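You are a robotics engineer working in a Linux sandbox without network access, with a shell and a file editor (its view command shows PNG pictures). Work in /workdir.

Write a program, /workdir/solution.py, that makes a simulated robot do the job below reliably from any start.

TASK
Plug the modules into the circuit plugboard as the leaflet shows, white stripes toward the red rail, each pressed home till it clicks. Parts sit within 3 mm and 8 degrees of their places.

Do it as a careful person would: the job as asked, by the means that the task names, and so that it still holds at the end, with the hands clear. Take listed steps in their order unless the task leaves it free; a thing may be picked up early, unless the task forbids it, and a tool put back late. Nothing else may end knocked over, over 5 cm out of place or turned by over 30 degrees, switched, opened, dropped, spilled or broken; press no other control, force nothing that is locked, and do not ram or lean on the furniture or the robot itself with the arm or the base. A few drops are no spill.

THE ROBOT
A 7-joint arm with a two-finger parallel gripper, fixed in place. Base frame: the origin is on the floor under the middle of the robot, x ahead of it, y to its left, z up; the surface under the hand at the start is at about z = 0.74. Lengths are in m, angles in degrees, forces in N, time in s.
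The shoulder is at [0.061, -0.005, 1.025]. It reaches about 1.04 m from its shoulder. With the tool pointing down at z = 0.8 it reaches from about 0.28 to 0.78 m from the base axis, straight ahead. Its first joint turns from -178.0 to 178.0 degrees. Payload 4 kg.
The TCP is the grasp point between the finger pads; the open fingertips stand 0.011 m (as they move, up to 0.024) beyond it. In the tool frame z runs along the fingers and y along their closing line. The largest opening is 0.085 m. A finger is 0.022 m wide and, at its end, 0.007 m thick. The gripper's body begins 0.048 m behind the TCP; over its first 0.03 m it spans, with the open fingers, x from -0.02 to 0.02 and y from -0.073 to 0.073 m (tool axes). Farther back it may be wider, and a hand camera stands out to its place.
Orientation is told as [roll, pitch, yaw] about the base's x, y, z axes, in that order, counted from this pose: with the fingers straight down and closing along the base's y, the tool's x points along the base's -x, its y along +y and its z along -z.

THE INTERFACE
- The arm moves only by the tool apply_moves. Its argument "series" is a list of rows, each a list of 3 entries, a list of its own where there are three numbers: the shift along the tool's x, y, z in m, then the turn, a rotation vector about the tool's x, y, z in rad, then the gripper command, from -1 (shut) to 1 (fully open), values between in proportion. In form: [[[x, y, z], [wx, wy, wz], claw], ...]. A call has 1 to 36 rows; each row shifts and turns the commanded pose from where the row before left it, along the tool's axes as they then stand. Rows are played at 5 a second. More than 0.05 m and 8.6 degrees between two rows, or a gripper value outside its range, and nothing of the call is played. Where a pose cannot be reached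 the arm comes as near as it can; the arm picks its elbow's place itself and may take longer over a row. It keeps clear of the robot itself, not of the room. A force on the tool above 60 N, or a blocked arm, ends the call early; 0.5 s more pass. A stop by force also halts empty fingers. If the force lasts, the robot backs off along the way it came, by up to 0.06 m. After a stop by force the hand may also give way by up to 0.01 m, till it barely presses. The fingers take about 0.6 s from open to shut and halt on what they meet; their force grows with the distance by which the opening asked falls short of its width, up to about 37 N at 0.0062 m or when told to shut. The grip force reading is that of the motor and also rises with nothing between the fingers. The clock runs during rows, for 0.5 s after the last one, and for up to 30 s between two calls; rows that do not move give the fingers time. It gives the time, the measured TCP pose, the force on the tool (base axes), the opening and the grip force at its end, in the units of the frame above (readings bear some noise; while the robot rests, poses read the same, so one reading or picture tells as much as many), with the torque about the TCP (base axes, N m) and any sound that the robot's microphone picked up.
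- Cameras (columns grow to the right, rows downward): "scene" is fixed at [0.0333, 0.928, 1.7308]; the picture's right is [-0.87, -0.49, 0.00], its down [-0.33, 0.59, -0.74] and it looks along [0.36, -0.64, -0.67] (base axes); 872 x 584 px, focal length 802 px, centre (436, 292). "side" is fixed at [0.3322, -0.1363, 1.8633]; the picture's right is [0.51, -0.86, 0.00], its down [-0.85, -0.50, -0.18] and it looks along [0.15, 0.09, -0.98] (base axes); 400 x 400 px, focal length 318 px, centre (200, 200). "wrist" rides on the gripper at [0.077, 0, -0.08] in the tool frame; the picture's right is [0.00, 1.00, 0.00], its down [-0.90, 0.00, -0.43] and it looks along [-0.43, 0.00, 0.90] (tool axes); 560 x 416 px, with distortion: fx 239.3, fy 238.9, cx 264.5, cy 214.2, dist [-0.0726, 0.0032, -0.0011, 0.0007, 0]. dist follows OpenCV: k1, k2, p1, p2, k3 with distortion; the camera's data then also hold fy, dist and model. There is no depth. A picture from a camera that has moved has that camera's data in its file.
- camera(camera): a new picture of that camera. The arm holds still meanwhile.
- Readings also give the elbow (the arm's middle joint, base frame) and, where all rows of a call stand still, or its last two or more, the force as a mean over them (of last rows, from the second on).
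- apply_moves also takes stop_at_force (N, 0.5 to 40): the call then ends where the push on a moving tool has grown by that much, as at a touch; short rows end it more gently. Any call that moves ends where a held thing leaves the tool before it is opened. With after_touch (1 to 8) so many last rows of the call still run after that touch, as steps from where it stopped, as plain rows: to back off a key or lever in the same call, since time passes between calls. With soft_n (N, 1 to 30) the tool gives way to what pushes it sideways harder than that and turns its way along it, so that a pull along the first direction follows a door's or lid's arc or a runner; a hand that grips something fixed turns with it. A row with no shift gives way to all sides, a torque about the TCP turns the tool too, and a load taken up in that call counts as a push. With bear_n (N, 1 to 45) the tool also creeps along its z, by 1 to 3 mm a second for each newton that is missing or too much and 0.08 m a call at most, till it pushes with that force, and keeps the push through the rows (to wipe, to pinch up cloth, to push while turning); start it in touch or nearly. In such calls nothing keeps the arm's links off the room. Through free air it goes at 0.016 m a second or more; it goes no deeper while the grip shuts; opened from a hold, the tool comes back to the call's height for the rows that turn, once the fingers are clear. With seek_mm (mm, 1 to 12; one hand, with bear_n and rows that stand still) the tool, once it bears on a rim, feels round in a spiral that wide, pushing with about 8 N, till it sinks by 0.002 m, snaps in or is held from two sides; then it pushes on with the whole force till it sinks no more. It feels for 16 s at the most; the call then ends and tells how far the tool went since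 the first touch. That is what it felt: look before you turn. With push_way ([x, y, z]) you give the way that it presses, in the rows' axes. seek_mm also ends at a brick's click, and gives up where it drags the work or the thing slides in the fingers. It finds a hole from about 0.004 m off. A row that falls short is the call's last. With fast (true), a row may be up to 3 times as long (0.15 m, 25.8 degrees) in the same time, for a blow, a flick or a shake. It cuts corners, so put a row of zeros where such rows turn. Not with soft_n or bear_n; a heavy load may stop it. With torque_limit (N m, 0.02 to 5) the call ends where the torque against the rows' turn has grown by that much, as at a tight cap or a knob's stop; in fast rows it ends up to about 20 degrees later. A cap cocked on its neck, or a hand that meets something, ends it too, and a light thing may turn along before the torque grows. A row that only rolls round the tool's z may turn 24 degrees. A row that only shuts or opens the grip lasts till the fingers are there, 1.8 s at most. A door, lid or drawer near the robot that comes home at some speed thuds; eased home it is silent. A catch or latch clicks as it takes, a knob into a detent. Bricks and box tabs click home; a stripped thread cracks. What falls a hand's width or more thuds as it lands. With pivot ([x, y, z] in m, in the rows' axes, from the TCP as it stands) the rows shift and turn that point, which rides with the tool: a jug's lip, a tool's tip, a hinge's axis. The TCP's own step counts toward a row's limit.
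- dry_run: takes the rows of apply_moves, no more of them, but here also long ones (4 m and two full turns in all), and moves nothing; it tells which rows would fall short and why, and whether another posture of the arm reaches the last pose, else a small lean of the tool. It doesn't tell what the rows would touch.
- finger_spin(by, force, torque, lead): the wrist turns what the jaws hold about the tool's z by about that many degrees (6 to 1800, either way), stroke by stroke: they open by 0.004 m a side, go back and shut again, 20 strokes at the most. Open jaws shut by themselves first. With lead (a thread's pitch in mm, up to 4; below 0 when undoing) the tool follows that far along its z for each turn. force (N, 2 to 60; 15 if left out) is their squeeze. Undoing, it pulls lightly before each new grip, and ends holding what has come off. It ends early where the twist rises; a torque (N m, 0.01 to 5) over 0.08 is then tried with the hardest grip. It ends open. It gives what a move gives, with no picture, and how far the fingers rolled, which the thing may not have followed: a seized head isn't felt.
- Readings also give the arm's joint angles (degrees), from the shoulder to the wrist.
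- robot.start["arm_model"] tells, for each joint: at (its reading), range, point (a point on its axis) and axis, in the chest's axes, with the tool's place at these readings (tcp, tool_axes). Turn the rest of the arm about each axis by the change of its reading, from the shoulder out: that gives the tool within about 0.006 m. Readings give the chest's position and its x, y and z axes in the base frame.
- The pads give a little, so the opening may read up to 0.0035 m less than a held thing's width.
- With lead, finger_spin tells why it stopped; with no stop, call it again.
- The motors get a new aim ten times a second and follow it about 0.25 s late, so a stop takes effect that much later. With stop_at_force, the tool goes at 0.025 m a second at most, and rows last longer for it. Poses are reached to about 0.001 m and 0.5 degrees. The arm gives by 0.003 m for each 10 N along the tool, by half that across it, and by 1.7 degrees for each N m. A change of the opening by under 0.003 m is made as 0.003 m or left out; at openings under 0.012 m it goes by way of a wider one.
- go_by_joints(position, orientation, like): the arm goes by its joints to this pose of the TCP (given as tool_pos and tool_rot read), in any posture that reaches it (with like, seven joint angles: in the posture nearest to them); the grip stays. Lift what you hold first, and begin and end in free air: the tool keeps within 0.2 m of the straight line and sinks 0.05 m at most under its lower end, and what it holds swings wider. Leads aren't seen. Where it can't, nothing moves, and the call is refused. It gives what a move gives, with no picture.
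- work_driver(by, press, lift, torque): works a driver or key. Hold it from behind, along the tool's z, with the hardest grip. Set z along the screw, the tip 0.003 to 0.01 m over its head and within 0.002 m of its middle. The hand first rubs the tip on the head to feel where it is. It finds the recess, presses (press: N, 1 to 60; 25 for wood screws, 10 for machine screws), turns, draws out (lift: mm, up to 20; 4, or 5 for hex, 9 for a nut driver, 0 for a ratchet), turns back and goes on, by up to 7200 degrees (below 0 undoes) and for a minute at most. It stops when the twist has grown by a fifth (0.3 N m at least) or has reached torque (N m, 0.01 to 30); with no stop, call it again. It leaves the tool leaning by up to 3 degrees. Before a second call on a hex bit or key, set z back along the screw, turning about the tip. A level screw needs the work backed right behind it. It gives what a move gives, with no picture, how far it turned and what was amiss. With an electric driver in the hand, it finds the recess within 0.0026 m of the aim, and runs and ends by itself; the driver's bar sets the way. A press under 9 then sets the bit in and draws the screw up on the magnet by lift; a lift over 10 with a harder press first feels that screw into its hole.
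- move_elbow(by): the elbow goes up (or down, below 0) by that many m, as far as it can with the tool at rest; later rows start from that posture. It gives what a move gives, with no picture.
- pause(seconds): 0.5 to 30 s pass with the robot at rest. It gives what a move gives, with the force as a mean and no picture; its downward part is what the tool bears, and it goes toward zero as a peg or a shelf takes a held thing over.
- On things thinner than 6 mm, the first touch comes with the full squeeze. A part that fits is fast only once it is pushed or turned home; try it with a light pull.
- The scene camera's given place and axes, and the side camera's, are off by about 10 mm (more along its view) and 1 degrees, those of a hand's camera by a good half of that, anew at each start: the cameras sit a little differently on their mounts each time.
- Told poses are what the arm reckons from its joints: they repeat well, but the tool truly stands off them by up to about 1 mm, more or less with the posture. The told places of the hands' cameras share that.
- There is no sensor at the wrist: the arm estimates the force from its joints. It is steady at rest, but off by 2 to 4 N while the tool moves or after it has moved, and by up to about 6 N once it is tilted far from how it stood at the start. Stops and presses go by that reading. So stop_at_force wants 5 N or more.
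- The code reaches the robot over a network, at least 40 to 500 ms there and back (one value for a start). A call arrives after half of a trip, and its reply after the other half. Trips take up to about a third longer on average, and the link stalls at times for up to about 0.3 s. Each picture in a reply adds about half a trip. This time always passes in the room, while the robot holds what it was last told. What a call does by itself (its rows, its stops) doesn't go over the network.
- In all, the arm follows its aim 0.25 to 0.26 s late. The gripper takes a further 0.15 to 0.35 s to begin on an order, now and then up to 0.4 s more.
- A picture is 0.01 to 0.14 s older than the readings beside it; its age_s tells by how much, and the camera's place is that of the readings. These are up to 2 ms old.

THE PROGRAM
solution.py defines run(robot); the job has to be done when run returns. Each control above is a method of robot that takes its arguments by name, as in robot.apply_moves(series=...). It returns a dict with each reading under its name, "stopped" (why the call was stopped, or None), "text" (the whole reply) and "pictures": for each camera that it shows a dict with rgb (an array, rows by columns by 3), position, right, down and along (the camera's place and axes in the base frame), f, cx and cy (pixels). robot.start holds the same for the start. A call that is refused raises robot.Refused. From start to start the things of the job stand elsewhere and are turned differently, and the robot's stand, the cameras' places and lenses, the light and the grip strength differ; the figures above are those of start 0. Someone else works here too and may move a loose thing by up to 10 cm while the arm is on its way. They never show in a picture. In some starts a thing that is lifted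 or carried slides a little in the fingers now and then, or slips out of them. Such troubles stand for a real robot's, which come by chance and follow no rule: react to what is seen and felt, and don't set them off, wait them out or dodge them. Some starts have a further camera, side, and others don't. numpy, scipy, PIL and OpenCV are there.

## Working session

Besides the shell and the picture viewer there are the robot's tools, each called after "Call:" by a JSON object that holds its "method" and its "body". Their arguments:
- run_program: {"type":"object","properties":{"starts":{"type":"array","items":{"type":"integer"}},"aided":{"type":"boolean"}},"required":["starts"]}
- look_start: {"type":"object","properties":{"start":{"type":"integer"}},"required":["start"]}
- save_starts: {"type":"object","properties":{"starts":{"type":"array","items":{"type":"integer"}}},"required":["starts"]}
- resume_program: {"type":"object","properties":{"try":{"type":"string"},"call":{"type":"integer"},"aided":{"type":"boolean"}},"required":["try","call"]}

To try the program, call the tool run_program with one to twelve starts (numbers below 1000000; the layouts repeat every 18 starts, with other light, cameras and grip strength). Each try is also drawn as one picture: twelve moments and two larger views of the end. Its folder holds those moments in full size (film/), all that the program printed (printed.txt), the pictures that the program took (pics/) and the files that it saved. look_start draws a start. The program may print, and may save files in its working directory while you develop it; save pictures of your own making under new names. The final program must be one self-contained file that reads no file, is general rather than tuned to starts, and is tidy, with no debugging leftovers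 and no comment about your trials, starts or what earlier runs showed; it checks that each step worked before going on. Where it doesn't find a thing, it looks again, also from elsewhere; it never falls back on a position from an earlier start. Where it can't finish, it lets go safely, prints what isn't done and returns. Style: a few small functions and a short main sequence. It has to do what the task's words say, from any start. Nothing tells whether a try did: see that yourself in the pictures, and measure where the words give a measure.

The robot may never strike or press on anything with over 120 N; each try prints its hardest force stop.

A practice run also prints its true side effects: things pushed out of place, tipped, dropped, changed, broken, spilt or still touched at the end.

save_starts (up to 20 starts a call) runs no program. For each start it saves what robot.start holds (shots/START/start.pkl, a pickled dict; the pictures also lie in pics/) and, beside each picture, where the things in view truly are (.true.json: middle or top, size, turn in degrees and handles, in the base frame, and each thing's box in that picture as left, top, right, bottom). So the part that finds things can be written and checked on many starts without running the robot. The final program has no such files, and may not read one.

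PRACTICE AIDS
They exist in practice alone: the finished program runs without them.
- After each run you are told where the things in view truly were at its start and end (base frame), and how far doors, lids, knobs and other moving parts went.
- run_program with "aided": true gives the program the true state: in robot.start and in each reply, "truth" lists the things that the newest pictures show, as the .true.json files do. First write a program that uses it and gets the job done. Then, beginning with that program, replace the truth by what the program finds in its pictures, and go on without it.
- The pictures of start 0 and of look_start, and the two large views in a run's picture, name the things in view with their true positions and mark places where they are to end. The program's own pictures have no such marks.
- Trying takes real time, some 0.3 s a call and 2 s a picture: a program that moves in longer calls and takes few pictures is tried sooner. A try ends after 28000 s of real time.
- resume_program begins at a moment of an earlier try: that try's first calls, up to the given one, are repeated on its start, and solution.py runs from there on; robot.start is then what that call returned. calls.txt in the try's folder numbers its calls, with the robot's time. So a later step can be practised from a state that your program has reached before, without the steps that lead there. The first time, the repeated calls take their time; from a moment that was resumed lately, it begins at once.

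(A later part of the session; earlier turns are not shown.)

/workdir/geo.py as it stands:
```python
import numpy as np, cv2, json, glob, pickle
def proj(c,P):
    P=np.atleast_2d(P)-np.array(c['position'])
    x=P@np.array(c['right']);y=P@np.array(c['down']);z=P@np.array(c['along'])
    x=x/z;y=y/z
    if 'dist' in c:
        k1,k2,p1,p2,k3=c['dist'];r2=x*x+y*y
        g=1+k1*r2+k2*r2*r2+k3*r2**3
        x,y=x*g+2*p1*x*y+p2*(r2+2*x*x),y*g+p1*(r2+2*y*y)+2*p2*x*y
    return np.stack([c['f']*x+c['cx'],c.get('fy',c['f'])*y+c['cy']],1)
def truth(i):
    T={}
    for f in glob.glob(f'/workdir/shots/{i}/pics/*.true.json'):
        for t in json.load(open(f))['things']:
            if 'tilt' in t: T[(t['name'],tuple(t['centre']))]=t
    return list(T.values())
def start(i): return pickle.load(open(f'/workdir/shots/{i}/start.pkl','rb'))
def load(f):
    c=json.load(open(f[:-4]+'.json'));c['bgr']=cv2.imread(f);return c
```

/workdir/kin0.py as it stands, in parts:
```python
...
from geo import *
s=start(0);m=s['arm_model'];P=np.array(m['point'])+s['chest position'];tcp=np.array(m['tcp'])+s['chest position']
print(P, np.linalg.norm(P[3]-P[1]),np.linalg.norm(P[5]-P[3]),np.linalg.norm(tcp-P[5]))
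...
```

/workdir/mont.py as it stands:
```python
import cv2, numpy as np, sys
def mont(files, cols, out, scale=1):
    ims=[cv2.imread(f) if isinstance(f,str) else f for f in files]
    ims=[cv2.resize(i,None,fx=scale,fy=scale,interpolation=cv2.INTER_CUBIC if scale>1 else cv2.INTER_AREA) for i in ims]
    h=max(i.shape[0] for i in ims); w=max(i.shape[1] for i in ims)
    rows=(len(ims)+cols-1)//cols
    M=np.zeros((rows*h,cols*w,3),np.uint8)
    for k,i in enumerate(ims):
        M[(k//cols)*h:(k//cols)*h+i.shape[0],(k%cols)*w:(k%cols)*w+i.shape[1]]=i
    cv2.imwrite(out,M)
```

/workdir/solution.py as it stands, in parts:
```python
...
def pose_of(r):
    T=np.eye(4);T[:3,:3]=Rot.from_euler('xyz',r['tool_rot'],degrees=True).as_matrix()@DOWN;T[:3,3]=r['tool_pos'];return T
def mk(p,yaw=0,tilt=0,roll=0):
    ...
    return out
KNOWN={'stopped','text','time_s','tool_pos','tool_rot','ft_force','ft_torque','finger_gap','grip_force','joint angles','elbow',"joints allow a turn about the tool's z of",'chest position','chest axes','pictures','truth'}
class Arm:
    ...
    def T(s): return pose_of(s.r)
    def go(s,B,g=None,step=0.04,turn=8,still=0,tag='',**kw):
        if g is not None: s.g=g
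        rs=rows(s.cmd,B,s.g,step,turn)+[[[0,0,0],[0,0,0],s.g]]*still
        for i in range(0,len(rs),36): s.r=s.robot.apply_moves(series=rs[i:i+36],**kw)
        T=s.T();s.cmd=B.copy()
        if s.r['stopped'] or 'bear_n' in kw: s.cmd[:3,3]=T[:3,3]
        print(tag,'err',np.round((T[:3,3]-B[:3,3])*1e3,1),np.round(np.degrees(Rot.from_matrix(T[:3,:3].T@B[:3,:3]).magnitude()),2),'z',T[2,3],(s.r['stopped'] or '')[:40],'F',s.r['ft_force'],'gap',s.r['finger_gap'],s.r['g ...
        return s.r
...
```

```bash
mkdir -p /workdir/src; cd /workdir/src; cat > p1_base.py <<'E'
"""Plugs the modules of the lamp circuit into the plugboard, in the leaflet's order.

The wrist camera is calibrated on the board's sockets; then board, trays, leaflet and modules are
located. Each module is measured from close by, turned upright (by way of the table where one
grip won't do), measured again in the hand, felt into its sockets and pressed till it clicks.
"""
import itertools
from dataclasses import dataclass, field

import cv2
import numpy as np
from scipy import ndimage
from scipy.optimize import least_squares
from scipy.spatial import cKDTree
from scipy.spatial.transform import Rotation

# The leaflet's steps as (kind, column, row): columns count from the battery, rows from the red rail.
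CIRCUIT = [
    ("link", 0, 1), ("fuse", 0, 0),
    ("red lamp", 1, 2), ("blue resistor", 1, 1), ("link", 1, 0),
    ("yellow lamp", 2, 2), ("beige resistor", 2, 1), ("diode", 2, 0),
    ("green lamp", 3, 2), ("beige resistor", 3, 1), ("link", 3, 0),
    ("orange lamp", 4, 2), ("blue resistor", 4, 1), ("diode", 4, 0),
]

# Sizes in m. A module's frame lies in the middle of its body: y towards the stripe, z away from the pins.
TABLE_Z = 0.74
BOARD = np.array([0.31, 0.23, 0.03])
SLOT_PITCH, PIN_PITCH, PIN_LENGTH = 0.058, 0.019, 0.014
BODY = np.array([0.011, 0.019, 0.010])
HAND_Y_RANGE = (-0.58, 0.90)

UP = np.array([0.0, 0.0, 1.0])
FINGERS_DOWN = np.diag([-1.0, 1.0, -1.0])


class Setback(Exception):
    """A step didn't work; the robot has to look again before it goes on."""


# ---------------------------------------------------------------- geometry

def unit(v):
    return v / np.maximum(np.linalg.norm(v, axis=-1, keepdims=True), 1e-12)


def turn(vector):
    """Rotation matrices for rotation vectors."""
    vector = np.asarray(vector, float)
    return Rotation.from_rotvec(vector.reshape(-1, 3)).as_matrix().reshape(vector.shape + (3,))


def pose(rotation=np.eye(3), position=(0, 0, 0)):
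    rotation, position = np.asarray(rotation, float), np.asarray(position, float)
    out = np.zeros(np.broadcast_shapes(rotation.shape[:-2], position.shape[:-1]) + (4, 4))
    out[..., :3, :3], out[..., :3, 3], out[..., 3, 3] = rotation, position, 1
    return out


def flat_pose(x, y, z, yaw):
    return pose(turn(UP * yaw), (x, y, z))


def shifted(frame, by):
    return pose(frame[..., :3, :3], frame[..., :3, 3] + by)


def carry(frame, points):
    """Points given in a frame, expressed in that frame's parent."""
    return points @ np.swapaxes(frame[..., :3, :3], -1, -2) + frame[..., None, :3, 3]


def apart(a, b):
    """Distance and angle (degrees) between two poses."""
    cosine = ((a[..., :3, :3] * b[..., :3, :3]).sum((-1, -2)) - 1) / 2
    return np.linalg.norm(a[..., :3, 3] - b[..., :3, 3], axis=-1), np.degrees(np.arccos(np.clip(cosine, -1, 1)))


def angle_about(a, b, axis):
    return np.degrees(np.arctan2((np.cross(a, b) * axis).sum(-1), (a * b).sum(-1)))


def grid(*axes):
    return np.array(list(itertools.product(*axes)), float)


@dataclass
class Boxes:
    """Oriented boxes: their frames and half sizes."""
    frames: np.ndarray = field(default_factory=lambda: np.zeros((0, 4, 4)))
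    halves: np.ndarray = field(default_factory=lambda: np.zeros((0, 3)))

    @staticmethod
    def spanning(*spans):
        """Boxes from (x0, x1, y0, y1, z0, z1)."""
        spans = np.array(spans, float).reshape(-1, 3, 2)
        return Boxes(pose(position=spans.mean(2)), abs(spans[..., 1] - spans[..., 0]) / 2)

    def at(self, frame):
        return Boxes(frame @ self.frames, self.halves)

    def grown(self, by):
        return Boxes(self.frames, self.halves + by)

    def __add__(self, other):
        return Boxes(np.concatenate([self.frames, other.frames]), np.concatenate([self.halves, other.halves]))

    def pierced(self, origin, points):
        """Whether the lines of sight from origin to the points pass through a box."""
        inverse = np.linalg.inv(self.frames)
        start = carry(inverse, np.reshape(origin, (-1, 3)))
        way = carry(inverse, points) - start + 1e-12
        reach = self.halves[:, None] / abs(way)
        enter, leave = (-start / way - reach).max(-1), (-start / way + reach).min(-1)
        return ((enter < leave) & (enter < 1) & (leave > 0)).any(0)


def clearance(frames, movers, things, most=0.03):
    """For each frame, the least gap between the boxes riding on it and the things (below 0: overlap)."""
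    riding = frames[:, None] @ movers.frames
    offset = riding[:, :, None, :3, 3] - things.frames[:, :3, 3]
    local = np.einsum("nmti,tij->nmtj", offset, things.frames[:, :3, :3])
    rough = np.linalg.norm(np.maximum(abs(local) - things.halves, 0), axis=-1)
    n, m, t = np.nonzero(rough < np.linalg.norm(movers.halves, axis=1)[:, None] + most)
    own = np.swapaxes(riding[n, m, :3, :3], 1, 2) @ things.frames[t, :3, :3]
    crossed = np.cross(own[:, :, None], np.eye(3)).reshape(-1, 9, 3)
    axes = unit(np.concatenate([own, np.broadcast_to(np.eye(3), own.shape), crossed], 1))
    gaps = (abs(axes @ local[n, m, t, :, None]) - abs(axes) @ things.halves[t, :, None]
            - abs(axes @ np.swapaxes(own, 1, 2)) @ movers.halves[m, :, None])[..., 0]
    out = np.full(len(frames), most)
    np.minimum.at(out, n, np.where(axes.any(-1), gaps, -1).max(1, initial=-1))
    return out

E
cat > p2_arm.py <<'E'

# ---------------------------------------------------------------- the arm

FULL_OPENING = 0.085
HAND_BODY = Boxes.spanning(
    (-0.020, 0.020, -0.046, 0.046, -0.105, -0.050), (-0.038, 0.038, -0.038, 0.038, -0.170, -0.102),
    (-0.056, -0.030, -0.015, 0.015, -0.124, -0.085), (0.030, 0.079, -0.046, 0.046, -0.170, -0.139),
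    (-0.043, 0.043, -0.043, 0.043, -0.355, -0.170),
) + Boxes(pose(turn([0, -0.445, 0]), (0.083, 0, -0.101))[None], np.full((1, 3), 0.015))


def fingertip(opening):
    """How far the fingertips stand beyond the TCP."""
    return np.interp(opening, [0, 0.022, 0.038, 0.051, 0.07, 0.085], [0.0242, 0.0236, 0.0223, 0.0203, 0.016, 0.011])


def finger_boxes(opening):
    y, z = opening / 2, fingertip(opening)
    parts = [(0.011, y, y + 0.007, z - 0.038, z), (0.007, y, y + 0.014, z - 0.040, z - 0.006),
             (0.014, y, y + 0.032, z - 0.062, z - 0.042), (0.019, 0, y + 0.030 + (0.085 - opening) * 0.4, -0.1, z - 0.060)]
    return Boxes.spanning(*[(-x, x, side * y0, side * y1, z0, z1) for x, y0, y1, z0, z1 in parts for side in (1, -1)])


def hand_boxes(opening):
    return finger_boxes(opening) + HAND_BODY


def hand_pose(position, yaw, lean=(0, 0, 0)):
    """Fingers down, turned by yaw about the vertical, then leant by a level rotation vector (radians)."""
    return pose(turn(lean) @ turn(np.multiply.outer(yaw, UP)) @ FINGERS_DOWN, position)


def pitched_pose(position, yaw, pitch):
    """Fingers down, turned by yaw and pitched so that the camera rises (degrees)."""
    return hand_pose(position, np.radians(yaw)) @ pose(turn(np.multiply.outer(np.radians(pitch), [0, 1, 0])))


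class Arm:
    """Moves the tool along checked paths and keeps track of the commanded pose."""

    def __init__(self, robot):
        self.robot, self.state, self.sounds = robot, robot.start, []
        model, chest = robot.start["arm_model"], np.array(robot.start["chest position"])
        joints = np.array([model["point"][1], model["point"][3], model["point"][5], model["tcp"]])
        self.links = np.linalg.norm(np.diff(joints, axis=0), axis=1)
        self.shoulder = chest + [*model["point"][0][:2], joints[0, 2]]
        self.aim, self.opening, self.shut = self.tool, FULL_OPENING, False

    @property
    def tool(self):
        rotation = Rotation.from_euler("xyz", self.state["tool_rot"], degrees=True).as_matrix()
        return pose(rotation @ FINGERS_DOWN, self.state["tool_pos"])

    def call(self, control, **arguments):
        reply = getattr(self.robot, control)(**arguments)
        if reply.get("heard"):
            self.sounds.append(str(reply["heard"]))
        if "tool_pos" in reply:
            self.state = reply
        return reply

    def posture(self, tools):
        """Stretch of the arm (1 is straight), bearing, and the three wrist angles, with the elbow up."""
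        upper, lower, hand = self.links
        fingers = tools[..., :3, 2]
        wrist = tools[..., :3, 3] - hand * fingers - self.shoulder
        span = np.linalg.norm(wrist, axis=-1, keepdims=True)
        hinge = unit(np.cross(UP, wrist))
        along = (span ** 2 + upper ** 2 - lower ** 2) / (2 * span)
        elbow = (along * wrist + np.sqrt(np.maximum(upper ** 2 - along ** 2, 0)) * np.cross(wrist, hinge)) / span
        forearm = unit(wrist - elbow)
        bend = unit(np.cross(forearm, fingers))
        return (span[..., 0] / (upper + lower), np.degrees(np.arctan2(wrist[..., 1], wrist[..., 0])),
                angle_about(hinge, bend, -forearm), angle_about(forearm, fingers, bend),
                angle_about(-bend, tools[..., :3, 1], -fingers))

    def reaches(self, tools):
        stretch, _, twist, bend, roll = self.posture(tools)
        return (stretch > 0.42) & (stretch < 0.985) & (abs(twist) < 110) & (bend > 18) & (bend < 108) & (abs(roll) < 152)

    def yaw_and_lean(self, tool, roll=None):
        """The arguments of hand_pose for a tool pose, with the yaw wound as the last joint will be."""
        fingers = tool[:3, 2]
        lean = unit(np.cross(-UP, fingers)) * np.arccos(np.clip(-fingers[2], -1, 1))
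        level = turn(-lean) @ tool[:3, :3] @ FINGERS_DOWN
        _, bearing, _, _, planned_roll = self.posture(tool)
        near = np.radians((planned_roll if roll is None else roll) + bearing + 180)
        return near + (np.arctan2(level[1, 0], level[0, 0]) - near + np.pi) % (2 * np.pi) - np.pi, lean

    def route(self, stations):
        """Closely spaced poses from the commanded pose through the stations."""
        keys = [np.hstack([self.aim[:3, 3], *self.yaw_and_lean(self.aim, self.state["joint angles"][6])])]
        keys += [np.hstack([tool[:3, 3], *self.yaw_and_lean(tool)]) for tool in stations]
        steps = []
        for a, b in zip(keys, keys[1:]):
            count = max(np.linalg.norm(b[:3] - a[:3]) / 0.04, np.linalg.norm(b[3:] - a[3:]) / 0.13)
            steps += [*np.linspace(a, b, int(count) + 2)[1:], b]
        steps = np.array(steps[:-1])
        return hand_pose(steps[:, :3], steps[:, 3], steps[:, 4:])

    def rows(self, poses):
        grip = -1.0 if self.shut else min(1.0, 2 * self.opening / FULL_OPENING - 1)
        steps = np.linalg.inv(np.concatenate([self.aim[None], poses[:-1]])) @ poses
        turns = Rotation.from_matrix(steps[:, :3, :3]).as_rotvec()
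        return [[step[:3, 3].tolist(), rotation.tolist(), float(grip)] for step, rotation in zip(steps, turns)]

    def can_follow(self, poses):
        """Asks the robot whether the arm gets through the poses."""
        kept = poses[::-1][::-(-len(poses) // 36)][::-1]
        return "would fall short" not in self.call("dry_run", series=self.rows(kept))

    def play(self, poses, **options):
        """Moves through the poses; tells whether the end was reached."""
        for first in range(0, len(poses), 36):
            part = poses[first:first + 36]
            reply = self.call("apply_moves", series=self.rows(part), **options)
            distance, angle = apart(part[-1], self.tool)
            strayed = bool(reply["stopped"]) or distance > 0.006 or angle > 2.5
            error = Rotation.from_matrix(self.tool[:3, :3] @ part[-1, :3, :3].T).as_rotvec()
            self.aim = pose(turn(error * (1 if angle > 2.5 else 0.25)) @ part[-1, :3, :3], self.tool[:3, 3])
            if strayed:
                return False
            self.aim[:3, 3] += 0.7 * (part[-1, :3, 3] - self.tool[:3, 3])
        return True

    def slide(self, goal, step=0.02, **options):
        """Moves straight to a nearby pose."""
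        distance, angle = apart(self.aim, goal)
        share = np.linspace(0, 1, int(max(distance / step, angle / 7)) + 2)[1:, None]
        rotation = Rotation.from_matrix(goal[:3, :3] @ self.aim[:3, :3].T).as_rotvec()
        way = goal[:3, 3] - self.aim[:3, 3]
        return self.play(pose(turn(share * rotation) @ self.aim[:3, :3], self.aim[:3, 3] + share * way), **options)

    def rest(self, rows=1, **options):
        return self.play(np.repeat(self.aim[None], rows, 0), **options)

    def detours(self, goal):
        """Lists of stations that end at the goal, the most direct first."""
        yield [goal]
        ends = self.aim, goal
        for height in (0.86, 0.92):
            yield [shifted(end, UP * max(0, height - end[2, 3])) for end in ends] + [goal]
        for height, radius in ((0.90, 0.66), (0.94, 0.55), (1.0, 0.48)):
            inner = []
            for end in ends:
                yaw, lean = self.yaw_and_lean(end)
                place = end[:2, 3] * min(1, radius / np.linalg.norm(end[:2, 3]))
                inner.append(hand_pose([*place, max(height, end[2, 3])], yaw, lean * 0.5))
            yield inner + [goal]
            yield [shifted(self.aim, UP * 0.04)] + inner + [shifted(goal, UP * 0.04), goal]

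    def travel(self, goal, obstacles, load=Boxes()):
        """Goes to the goal by the first way that is clear of the obstacles and within reach."""
        movers = hand_boxes(self.opening) + load
        ends = np.array([self.aim, goal])
        end_gaps = clearance(ends, movers, obstacles)
        for stations in self.detours(goal):
            poses = self.route(stations)
            away = np.linalg.norm(poses[:, None, :3, 3] - ends[:, :3, 3], axis=-1)
            needed = np.minimum(0.02, (end_gaps - 0.003 + 0.15 * away).min(1))
            if (clearance(poses, movers, obstacles) >= needed).all() and self.can_follow(poses):
                if self.play(poses):
                    return
                raise Setback("the arm was stopped on its way")
        raise Setback("there is no clear way")

E
cat > p3_cam.py <<'E'

# ---------------------------------------------------------------- pictures

CAMERA_IN_TOOL = pose(np.array([[0, -0.9025, -0.4308], [1, 0, 0], [0, -0.4308, 0.9025]]), (0.077, 0, -0.08))


class View:
    """A picture of the wrist camera. The mount corrects the camera's told place."""

    def __init__(self, picture, tool, opening, mount):
        self.rgb = np.asarray(picture["rgb"])[..., :3].astype(np.float32)
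        axes = np.column_stack([picture["right"], picture["down"], picture["along"]])
        self.told = pose(Rotation.from_matrix(axes).as_matrix(), picture["position"])
        self.tool, self.opening, self.frame = tool, opening, self.told @ mount
        self.focal = np.array([picture["f"], picture.get("fy", picture["f"])])
        self.centre = np.array([picture["cx"], picture["cy"]]) - 0.5
        self.distortion = np.array(picture.get("dist", np.zeros(5)), float)

    @property
    def eye(self):
        return self.frame[:3, 3]

    def pixels(self, points):
        """Where points of the base frame appear; those far off the axis land outside the picture."""
        local = (points - self.eye) @ self.frame[:3, :3]
        depth = np.maximum(local[..., 2], 1e-3)
        x, y = np.clip(local[..., 0] / depth, -1.7, 1.7), np.clip(local[..., 1] / depth, -1.3, 1.3)
        k1, k2, p1, p2, k3 = self.distortion
        r2 = x * x + y * y
        gain = 1 + r2 * (k1 + r2 * (k2 + r2 * k3)) + 2 * (p1 * y + p2 * x)
        return np.stack([x * gain + p2 * r2, y * gain + p1 * r2], -1) * self.focal + self.centre

    def rays(self, pixels):
        matrix = np.array([[self.focal[0], 0, self.centre[0]], [0, self.focal[1], self.centre[1]], [0, 0, 1]])
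        flat = cv2.undistortPoints(np.float64(pixels).reshape(-1, 1, 2), matrix, self.distortion)[:, 0]
        return np.column_stack([flat, np.ones(len(flat))]) @ self.frame[:3, :3].T

    def on_level(self, pixels, height):
        """The points at a height that the pixels show."""
        rays = self.rays(pixels)
        return self.eye + rays * (height - self.eye[2]) / np.minimum(rays[:, 2:], -1e-3)

    def unhidden(self, margin=3):
        """1 where the hand doesn't cover the picture, else 0."""
        mask = np.ones(self.rgb.shape[:2], np.uint8)
        hand = (finger_boxes(self.opening) + Boxes(HAND_BODY.frames[:1], HAND_BODY.halves[:1])).at(self.tool)
        for frame, half in zip(hand.frames, hand.halves):
            outline = cv2.convexHull(np.int32(self.pixels(carry(frame, grid(*[(-1, 0, 1)] * 3) * half)).round()))
            cv2.fillConvexPoly(mask, outline, 0)
        return cv2.erode(mask, np.ones((2 * margin + 1,) * 2, np.uint8)).astype(np.float32)


def sample(image, pixels):
    """The image's values at the pixels, interpolated; 0 outside."""
    flat = np.asarray(pixels, np.float32).reshape(-1, 2)
    padded = np.concatenate([flat, np.zeros((-len(flat) % 512 + 512, 2), np.float32)]).reshape(-1, 512, 2)
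    values = cv2.remap(image, padded, None, cv2.INTER_LINEAR)
    return values.reshape((-1,) + image.shape[2:])[:len(flat)].reshape(pixels.shape[:-1] + image.shape[2:])


# ---------------------------------------------------------------- the board

def slot_in_board(column, row):
    """The pose of a plugged-in module. The board's frame lies on its top, y towards the red rail."""
    return pose(position=((column - 2) * SLOT_PITCH, (1 - row) * SLOT_PITCH, BODY[2]))


SOCKETS = np.array([slot_in_board(column, row)[:3, 3] + (0, side * PIN_PITCH / 2, -BODY[2])
                    for _, column, row in CIRCUIT for side in (1, -1)])


def dark_dots(view):
    """The pixels of small dark spots on a light, colourless ground."""
    grey = np.log(view.rgb.mean(2) + 5)
    depth = cv2.GaussianBlur(grey, (0, 0), 3.5) - cv2.GaussianBlur(grey, (0, 0), 1.4)
    ground = cv2.medianBlur(np.uint8(view.rgb), 15).astype(np.float32)
    plain = (ground.min(2) > 0.62 * ground.max(2)) & (ground.mean(2) > 80)
    peaks = (depth == ndimage.maximum_filter(depth, 7)) & (depth > 0.1) & plain & (view.unhidden() > 0)
    y, x = np.array(np.nonzero(peaks[3:-3, 3:-3])) + 3

    def vertex(before, after):
        return (before - after) / (2 * (before + after - 2 * depth[y, x]) - 1e-9)

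    return np.column_stack([x + vertex(depth[y, x - 1], depth[y, x + 1]), y + vertex(depth[y - 1, x], depth[y + 1, x])])


def rail_contrast(view, boards):
    """How red the red rail and how blue the blue rail look, if the board lay at these poses."""
    rails = grid(np.linspace(-0.12, 0.12, 13), (0.097, -0.097), [0])
    colours = np.log(sample(view.rgb, view.pixels(carry(boards, rails))) + 10)
    return ((colours[..., 0] - colours[..., 2]) * np.sign(rails[:, 1])).mean(-1)


def guess_board(views, height):
    """The board's pose, to a few mm, from the view in which most sockets line up; or None."""
    best, most = None, 9
    for view in views:
        spots = view.on_level(dark_dots(view), height)
        spots = spots[np.linalg.norm(spots - view.eye, axis=1) < 0.45]
        tree = cKDTree(spots)
        pairs = tree.query_pairs(SLOT_PITCH * 1.08, output_type="ndarray")
        pairs = np.concatenate([pairs, pairs[:, ::-1]])
        pairs = pairs[np.linalg.norm(spots[pairs[:, 0]] - spots[pairs[:, 1]], axis=1) > SLOT_PITCH * 0.92]
        if not len(pairs):
            continue
        way = spots[pairs[:, 1]] - spots[pairs[:, 0]]
        frames = pose(turn(np.outer(np.arctan2(way[:, 1], way[:, 0]), UP)), spots[pairs[:, 0]])
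        boards = (frames[:, None] @ pose(position=-SOCKETS)).reshape(-1, 4, 4)
        misses = tree.query(carry(boards, SOCKETS), distance_upper_bound=0.006)[0]
        scores = np.maximum(1 - (misses / 0.006) ** 2, 0).sum(1)
        top = np.argsort(-scores)[:200]
        scores = scores[top] + 6 * rail_contrast(view, boards[top])
        if scores.max() > most:
            best, most = boards[top[scores.argmax()]], scores.max()
    return best


def matched_sockets(view, board, tolerance):
    """The sockets that have a dark dot near their expected place, and those dots."""
    dots, sockets = dark_dots(view), carry(board, SOCKETS)
    if not len(dots):
        return SOCKETS[:0], dots
    miss, nearest = cKDTree(view.on_level(dots, board[2, 3])).query(sockets)
    good = (miss < tolerance) & (np.linalg.norm(sockets - view.eye, axis=1) < 0.38)
    return SOCKETS[good], dots[nearest[good]]


def adjust_board(views, board, mount=None, tolerances=(0.006, 0.003, 0.002)):
    """Fits the board's pose to the sockets in the views, and the camera's mount too if one is given.

    Returns the board, the mount and the number of sockets that fit.
    """
    def apply(change):
        if mount is None:
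            return board @ flat_pose(*change[:2], 0, change[2]), None
        fitted = mount @ pose(turn(change[7:]), change[4:7])
        for view in views:
            view.frame = view.told @ fitted
        return board @ flat_pose(*change[:2], change[3], change[2]), fitted

    def errors(change):
        moved, _ = apply(change)
        misses = [(view.pixels(carry(moved, sockets)) - dots).ravel() for view, (sockets, dots) in zip(views, matches)]
        return np.concatenate(misses + [change * 20, [(moved[2, 3] - TABLE_Z - BOARD[2]) * 500]])

    change = np.zeros(3 if mount is None else 10)
    for tolerance in tolerances:
        moved, _ = apply(change)
        matches = [matched_sockets(view, moved, tolerance) for view in views]
        change = least_squares(errors, change, loss="soft_l1", f_scale=0.4, x_scale=0.01).x
    return *apply(change), sum(len(dots) for _, dots in matches)

E
cd ..; cat > build.py <<'E'
import glob,sys
s=''.join(open(f).read() for f in sorted(glob.glob('/workdir/src/p*.py')))
open('/workdir/lib.py','w').write(s)
if len(sys.argv)>1:
    extra=''.join(open(f).read() for f in sys.argv[1:] if f!='final')
    open('/workdir/solution.py','w').write(s.rstrip('\n')+'\n'+extra)
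E
cat > collect1.py <<'E'

def run(robot):
    import pickle
    arm=Arm(robot);views=[];obs=Boxes.spanning((0.1,1.2,-1,1,0.6,0.81),(0.8,1.2,-1,1,0.6,1.02))
    def look(T):
        try: arm.travel(T,obs)
        except Setback as e: print(e,T[:3,3]);return
        arm.rest()
        p=arm.call('camera',camera='wrist')['pictures']['wrist']
        views.append((p,arm.tool,arm.opening));return View(p,arm.tool,arm.opening,np.eye(4))
    vs=[]
    for y in (-0.38,-0.19,0,0.19,0.38,0.54): vs.append(look(pitched_pose([0.52 if y<0.5 else 0.42,y,0.96],180,0)))
    for y in (0.56,0.38,0.19,0,-0.19,-0.38): vs.append(look(pitched_pose([0.66 if y<0.5 else 0.60,y,0.93],180,25)))
    b=guess_board([v for v in vs if v],0.77)
    x,y=min(b[0,3],0.62),b[1,3]
    look(pitched_pose([x,y-0.08,0.91],90,30));look(pitched_pose([x-0.03,y+0.08,0.92],100,-12));look(pitched_pose([x,y+0.08,0.91],270,30))
    pickle.dump(views,open('views.pkl','wb'))
E
python3 build.py collect1.py; python3 - <<'E'
from lib import *
from geo import load
import glob,time
for st in (2,5,11):
    vs=[]
    for f in sorted(glob.glob(f'runs/007_start{st}/pics/*wrist.png'))[1:]:
        c=load(f);c['rgb']=c['bgr'][...,::-1]
        v=View(c,None,0.085,np.eye(4));v.tool=v.told@np.linalg.inv(CAMERA_IN_TOOL);vs.append(v)
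    t=time.time();b=guess_board(vs[3:],0.77);print(b[:3,3],time.time()-t)
    b,m,n=adjust_board(vs,b,np.eye(4),(0.012,0.006,0.003,0.002));print(b[:3,3],np.degrees(np.arctan2(b[1,0],b[0,0])),m[:3,3],n,time.time()-t)
v=vs[0];im=v.rgb*(0.6+0.4*v.unhidden(0))[...,None]
red=(v.rgb[...,0]>1.8*v.rgb[...,1]);y,x=np.nonzero(red);P=carry(np.linalg.inv(b),v.on_level(np.c_[x,y],b[2,3]));P=P[(abs(P[:,0])<0.15)&(abs(P[:,1])<0.115)];print(np.percentile(P[:,:2],[1,50,99],axis=0))
cv2.imwrite('v/a.png',im[...,::-1]**0.7*5.2)
E
```

```text
[0.68251757 0.01675114 0.77      ] 1.622361421585083
[0.68236678 0.02288431 0.77015103] -94.72164197929266 [-0.00956542  0.00017112  0.00818568] 155 4.786989688873291
[0.61135004 0.019321   0.77      ] 1.4733376502990723
[0.61520891 0.02005295 0.77005911] -90.03341899994881 [-0.00093618 -0.00120179  0.00197949] 194 4.685932874679565
[0.60733569 0.10928248 0.77      ] 1.3703393936157227
[0.60898119 0.10505884 0.76988718] -178.72543895817944 [ 0.00379005 -0.00337488 -0.0011846 ] 191 4.502294063568115
[[-0.13160043  0.093038  ]
 [ 0.00592471  0.09591473]
 [ 0.13269684  0.09878937]][ WARN:0@14.720] global loadsave.cpp:1063 imwrite_ Unsupported depth image for selected encoder is fallbacked to CV_8U.
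```

```bash
cd /workdir; sed -i 's/(0.097, -0.097)/(0.096, -0.096)/' src/p3_cam.py; python3 build.py; cat > dev.py <<'E'
from lib import *
from geo import load,truth
import glob,time,pickle,os
from mont import mont
np.set_printoptions(suppress=True,precision=4,linewidth=200)
def old_views(run,skip=1):
    vs=[]
    for f in sorted(glob.glob(f'runs/{run}/pics/*wrist.png'))[skip:]:
        c=load(f);c['rgb']=c['bgr'][...,::-1]
        v=View(c,None,0.085,np.eye(4));v.tool=v.told@np.linalg.inv(CAMERA_IN_TOOL);vs.append(v)
    b=guess_board(vs,0.77)
    b,m,n=adjust_board(vs,b,np.eye(4),(0.012,0.006,0.003,0.002))
    return vs,b,m
def save(name,rgb): cv2.imwrite('v/'+name,np.uint8(np.clip(rgb[...,::-1],0,255)))
def ortho(vs,z,res=0.001,x=(0.3,1.1),y=(-0.7,0.8)):
    X,Y=np.meshgrid(np.arange(x[1],x[0],-res),np.arange(y[1],y[0],-res),indexing='ij');P=np.stack([X,Y,0*X+z],-1)
    acc=0;W=1e-30
    for v in vs:
        p=v.pixels(P);w=(sample(v.unhidden(),p)>.99)*((v.eye[2]-z)/np.linalg.norm(P-v.eye,axis=-1))**24
        acc=acc+sample(v.rgb,p)*w[...,None];W=W+w
    return acc/W[...,None]
E
python3 - <<'E'
from dev import *
vs,b,m=old_views('007_start5')
im=ortho(vs[3:],0.75,0.00085)
for k in np.arange(-0.7,0.8,0.1): cv2.putText(im,'%.1f'%k,(int((0.8-k)/0.00085),15),0,.5,(255,0,0));im[:25,min(int((0.8-k)/0.00085),im.shape[1]-1)]=(255,0,0)
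for k in np.arange(0.4,1.1,0.1): cv2.putText(im,'%.1f'%k,(0,int((1.1-k)/0.00085)),0,.5,(255,0,0));im[int((1.1-k)/0.00085),:25]=(255,0,0)
save('a.png',im)
E
```

```text
(no output)
```

View /workdir/v/a.png

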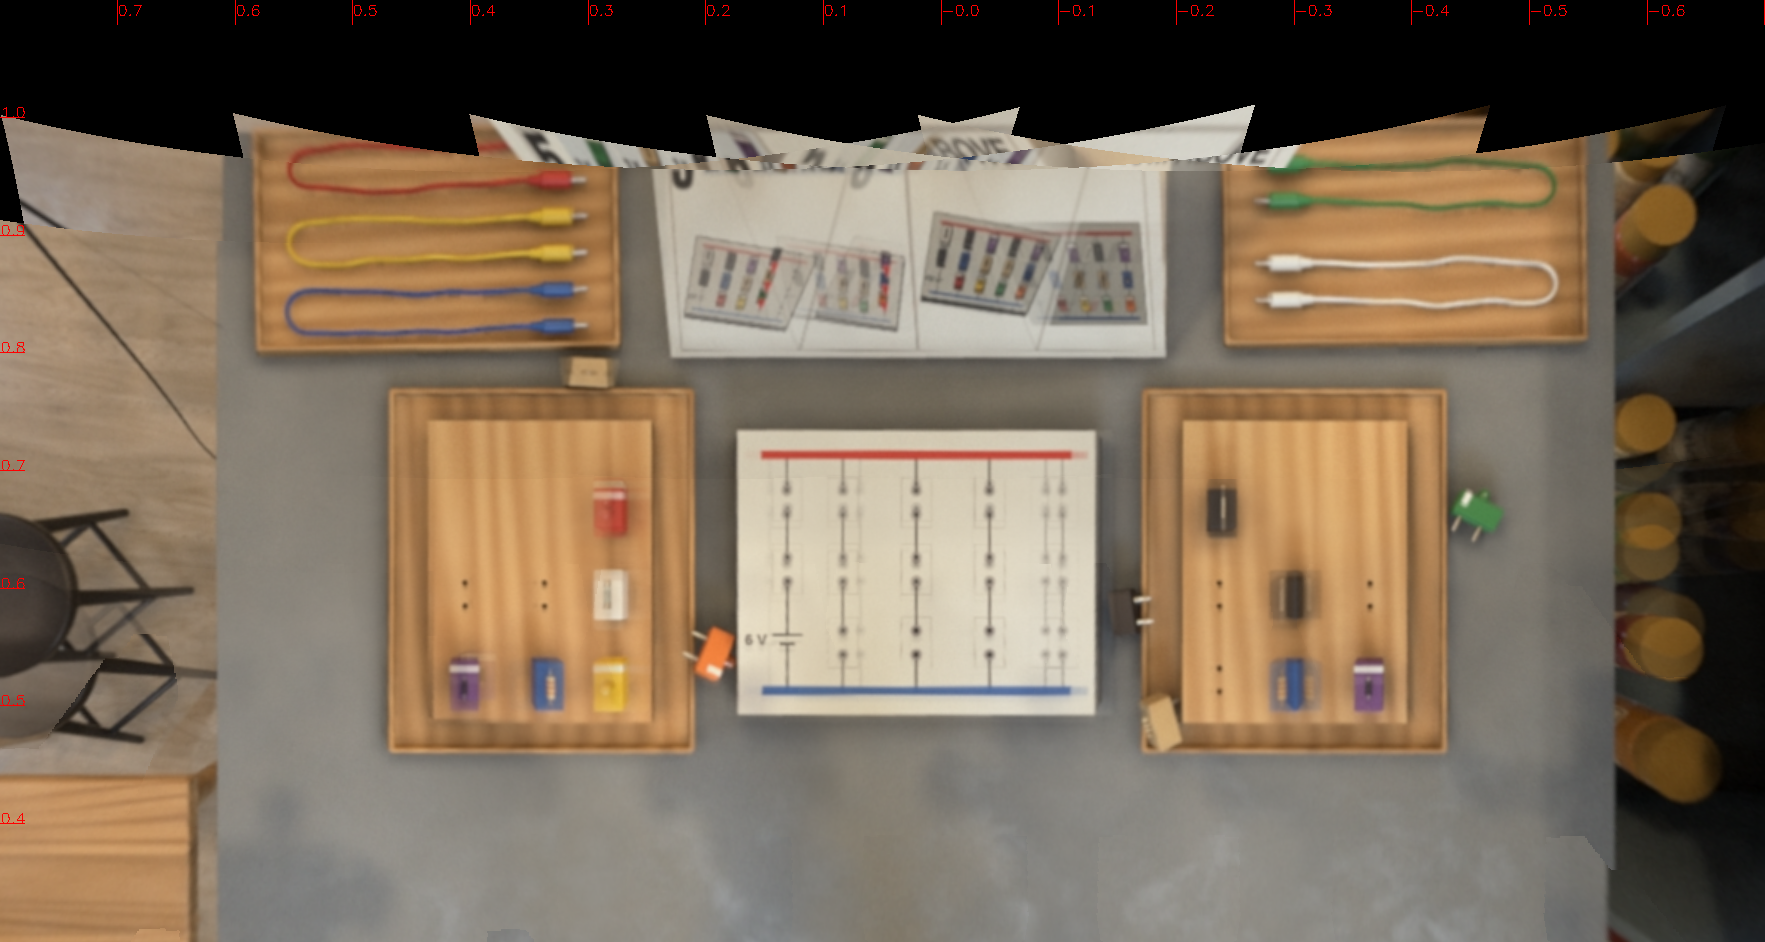

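```bash
cd /workdir; python3 - <<'E'
from dev import *
vs,b,m=old_views('007_start5')
v3=old_views('003_start0')[0]
# wireframe overlays in close views of start 0: tray at (0.615,0.29)
def draw(im,v,P,col,S,o):
    P=np.concatenate([np.linspace(a,b,30) for a,b in zip(P,np.roll(P,-1,0))]);p=(v.pixels(P)-o+0.5)*S-0.5
    cv2.polylines(im,[np.int32(p*16)],False,col,1,cv2.LINE_AA,4)
def rect(cx,cy,a,b,z): return np.array([[cx-a,cy-b,z],[cx-a,cy+b,z],[cx+a,cy+b,z],[cx+a,cy-b,z]])
ims=[]
for v,cy,o in ((v3[7],0.29,(260,100)),(v3[8],0.29,(150,100)),(v3[13],-0.35,(130,30))):
    S=3;o=np.array(o);im=cv2.resize(np.uint8(v.rgb[o[1]:o[1]+230,o[0]:o[0]+200]),None,fx=S,fy=S,interpolation=cv2.INTER_CUBIC)
    draw(im,v,rect(.615,cy,.155,.13,.751),(0,255,0),S,o);draw(im,v,rect(.615,cy,.151,.126,.751),(0,255,255),S,o)
    draw(im,v,rect(.615,cy,.1225,.092,.761),(0,0,255),S,o)
    ims.append(im)
save('a.png',np.hstack(ims))
# leaflet plane: brightness step along its side edges
def sc(x):
    F=flat_pose(x[0],x[1],0.74,x[2])@pose(turn([0,x[3],0]))
    h=np.linspace(0.02,0.2,30);w=np.linspace(-.19,.19,30);t=0
    for v in vs:
        g=v.rgb.min(2);u=v.unhidden()
        for P,n in ((np.c_[0*h,0*h+x[4],h],[0,1,0]),(np.c_[0*h,0*h-x[4],h],[0,-1,0]),(np.c_[0*w,w,0*w+x[5]],[0,0,-1])):
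            a,c=v.pixels(carry(F,P-0.0015*np.array(n))),v.pixels(carry(F,P+0.0015*np.array(n)))
            t+=((sample(g,a)-sample(g,c))*(sample(u,a)>.99)*(sample(u,c)>.99)).sum()
    return -t
from scipy.optimize import minimize
for lean in (0.35,0.44,0.5):
    x0=np.array([0.798,0.02,0,lean,0.21,0.0])
    r=minimize(sc,x0,method='Nelder-Mead',options=dict(initial_simplex=np.vstack([x0,x0+np.diag([.003,.003,.01,.04,.003,.003])]),maxfev=250));print(r.x,r.fun)
E
```

```text
[ 0.7955  0.02   -0.0009  0.5234  0.2104  0.0055] -23045.462890625
[ 0.7958  0.02   -0.0006  0.5213  0.2105  0.0053] -23089.93359375
[ 0.7958  0.0199 -0.0003  0.5224  0.2106  0.0052] -23086.6484375
```

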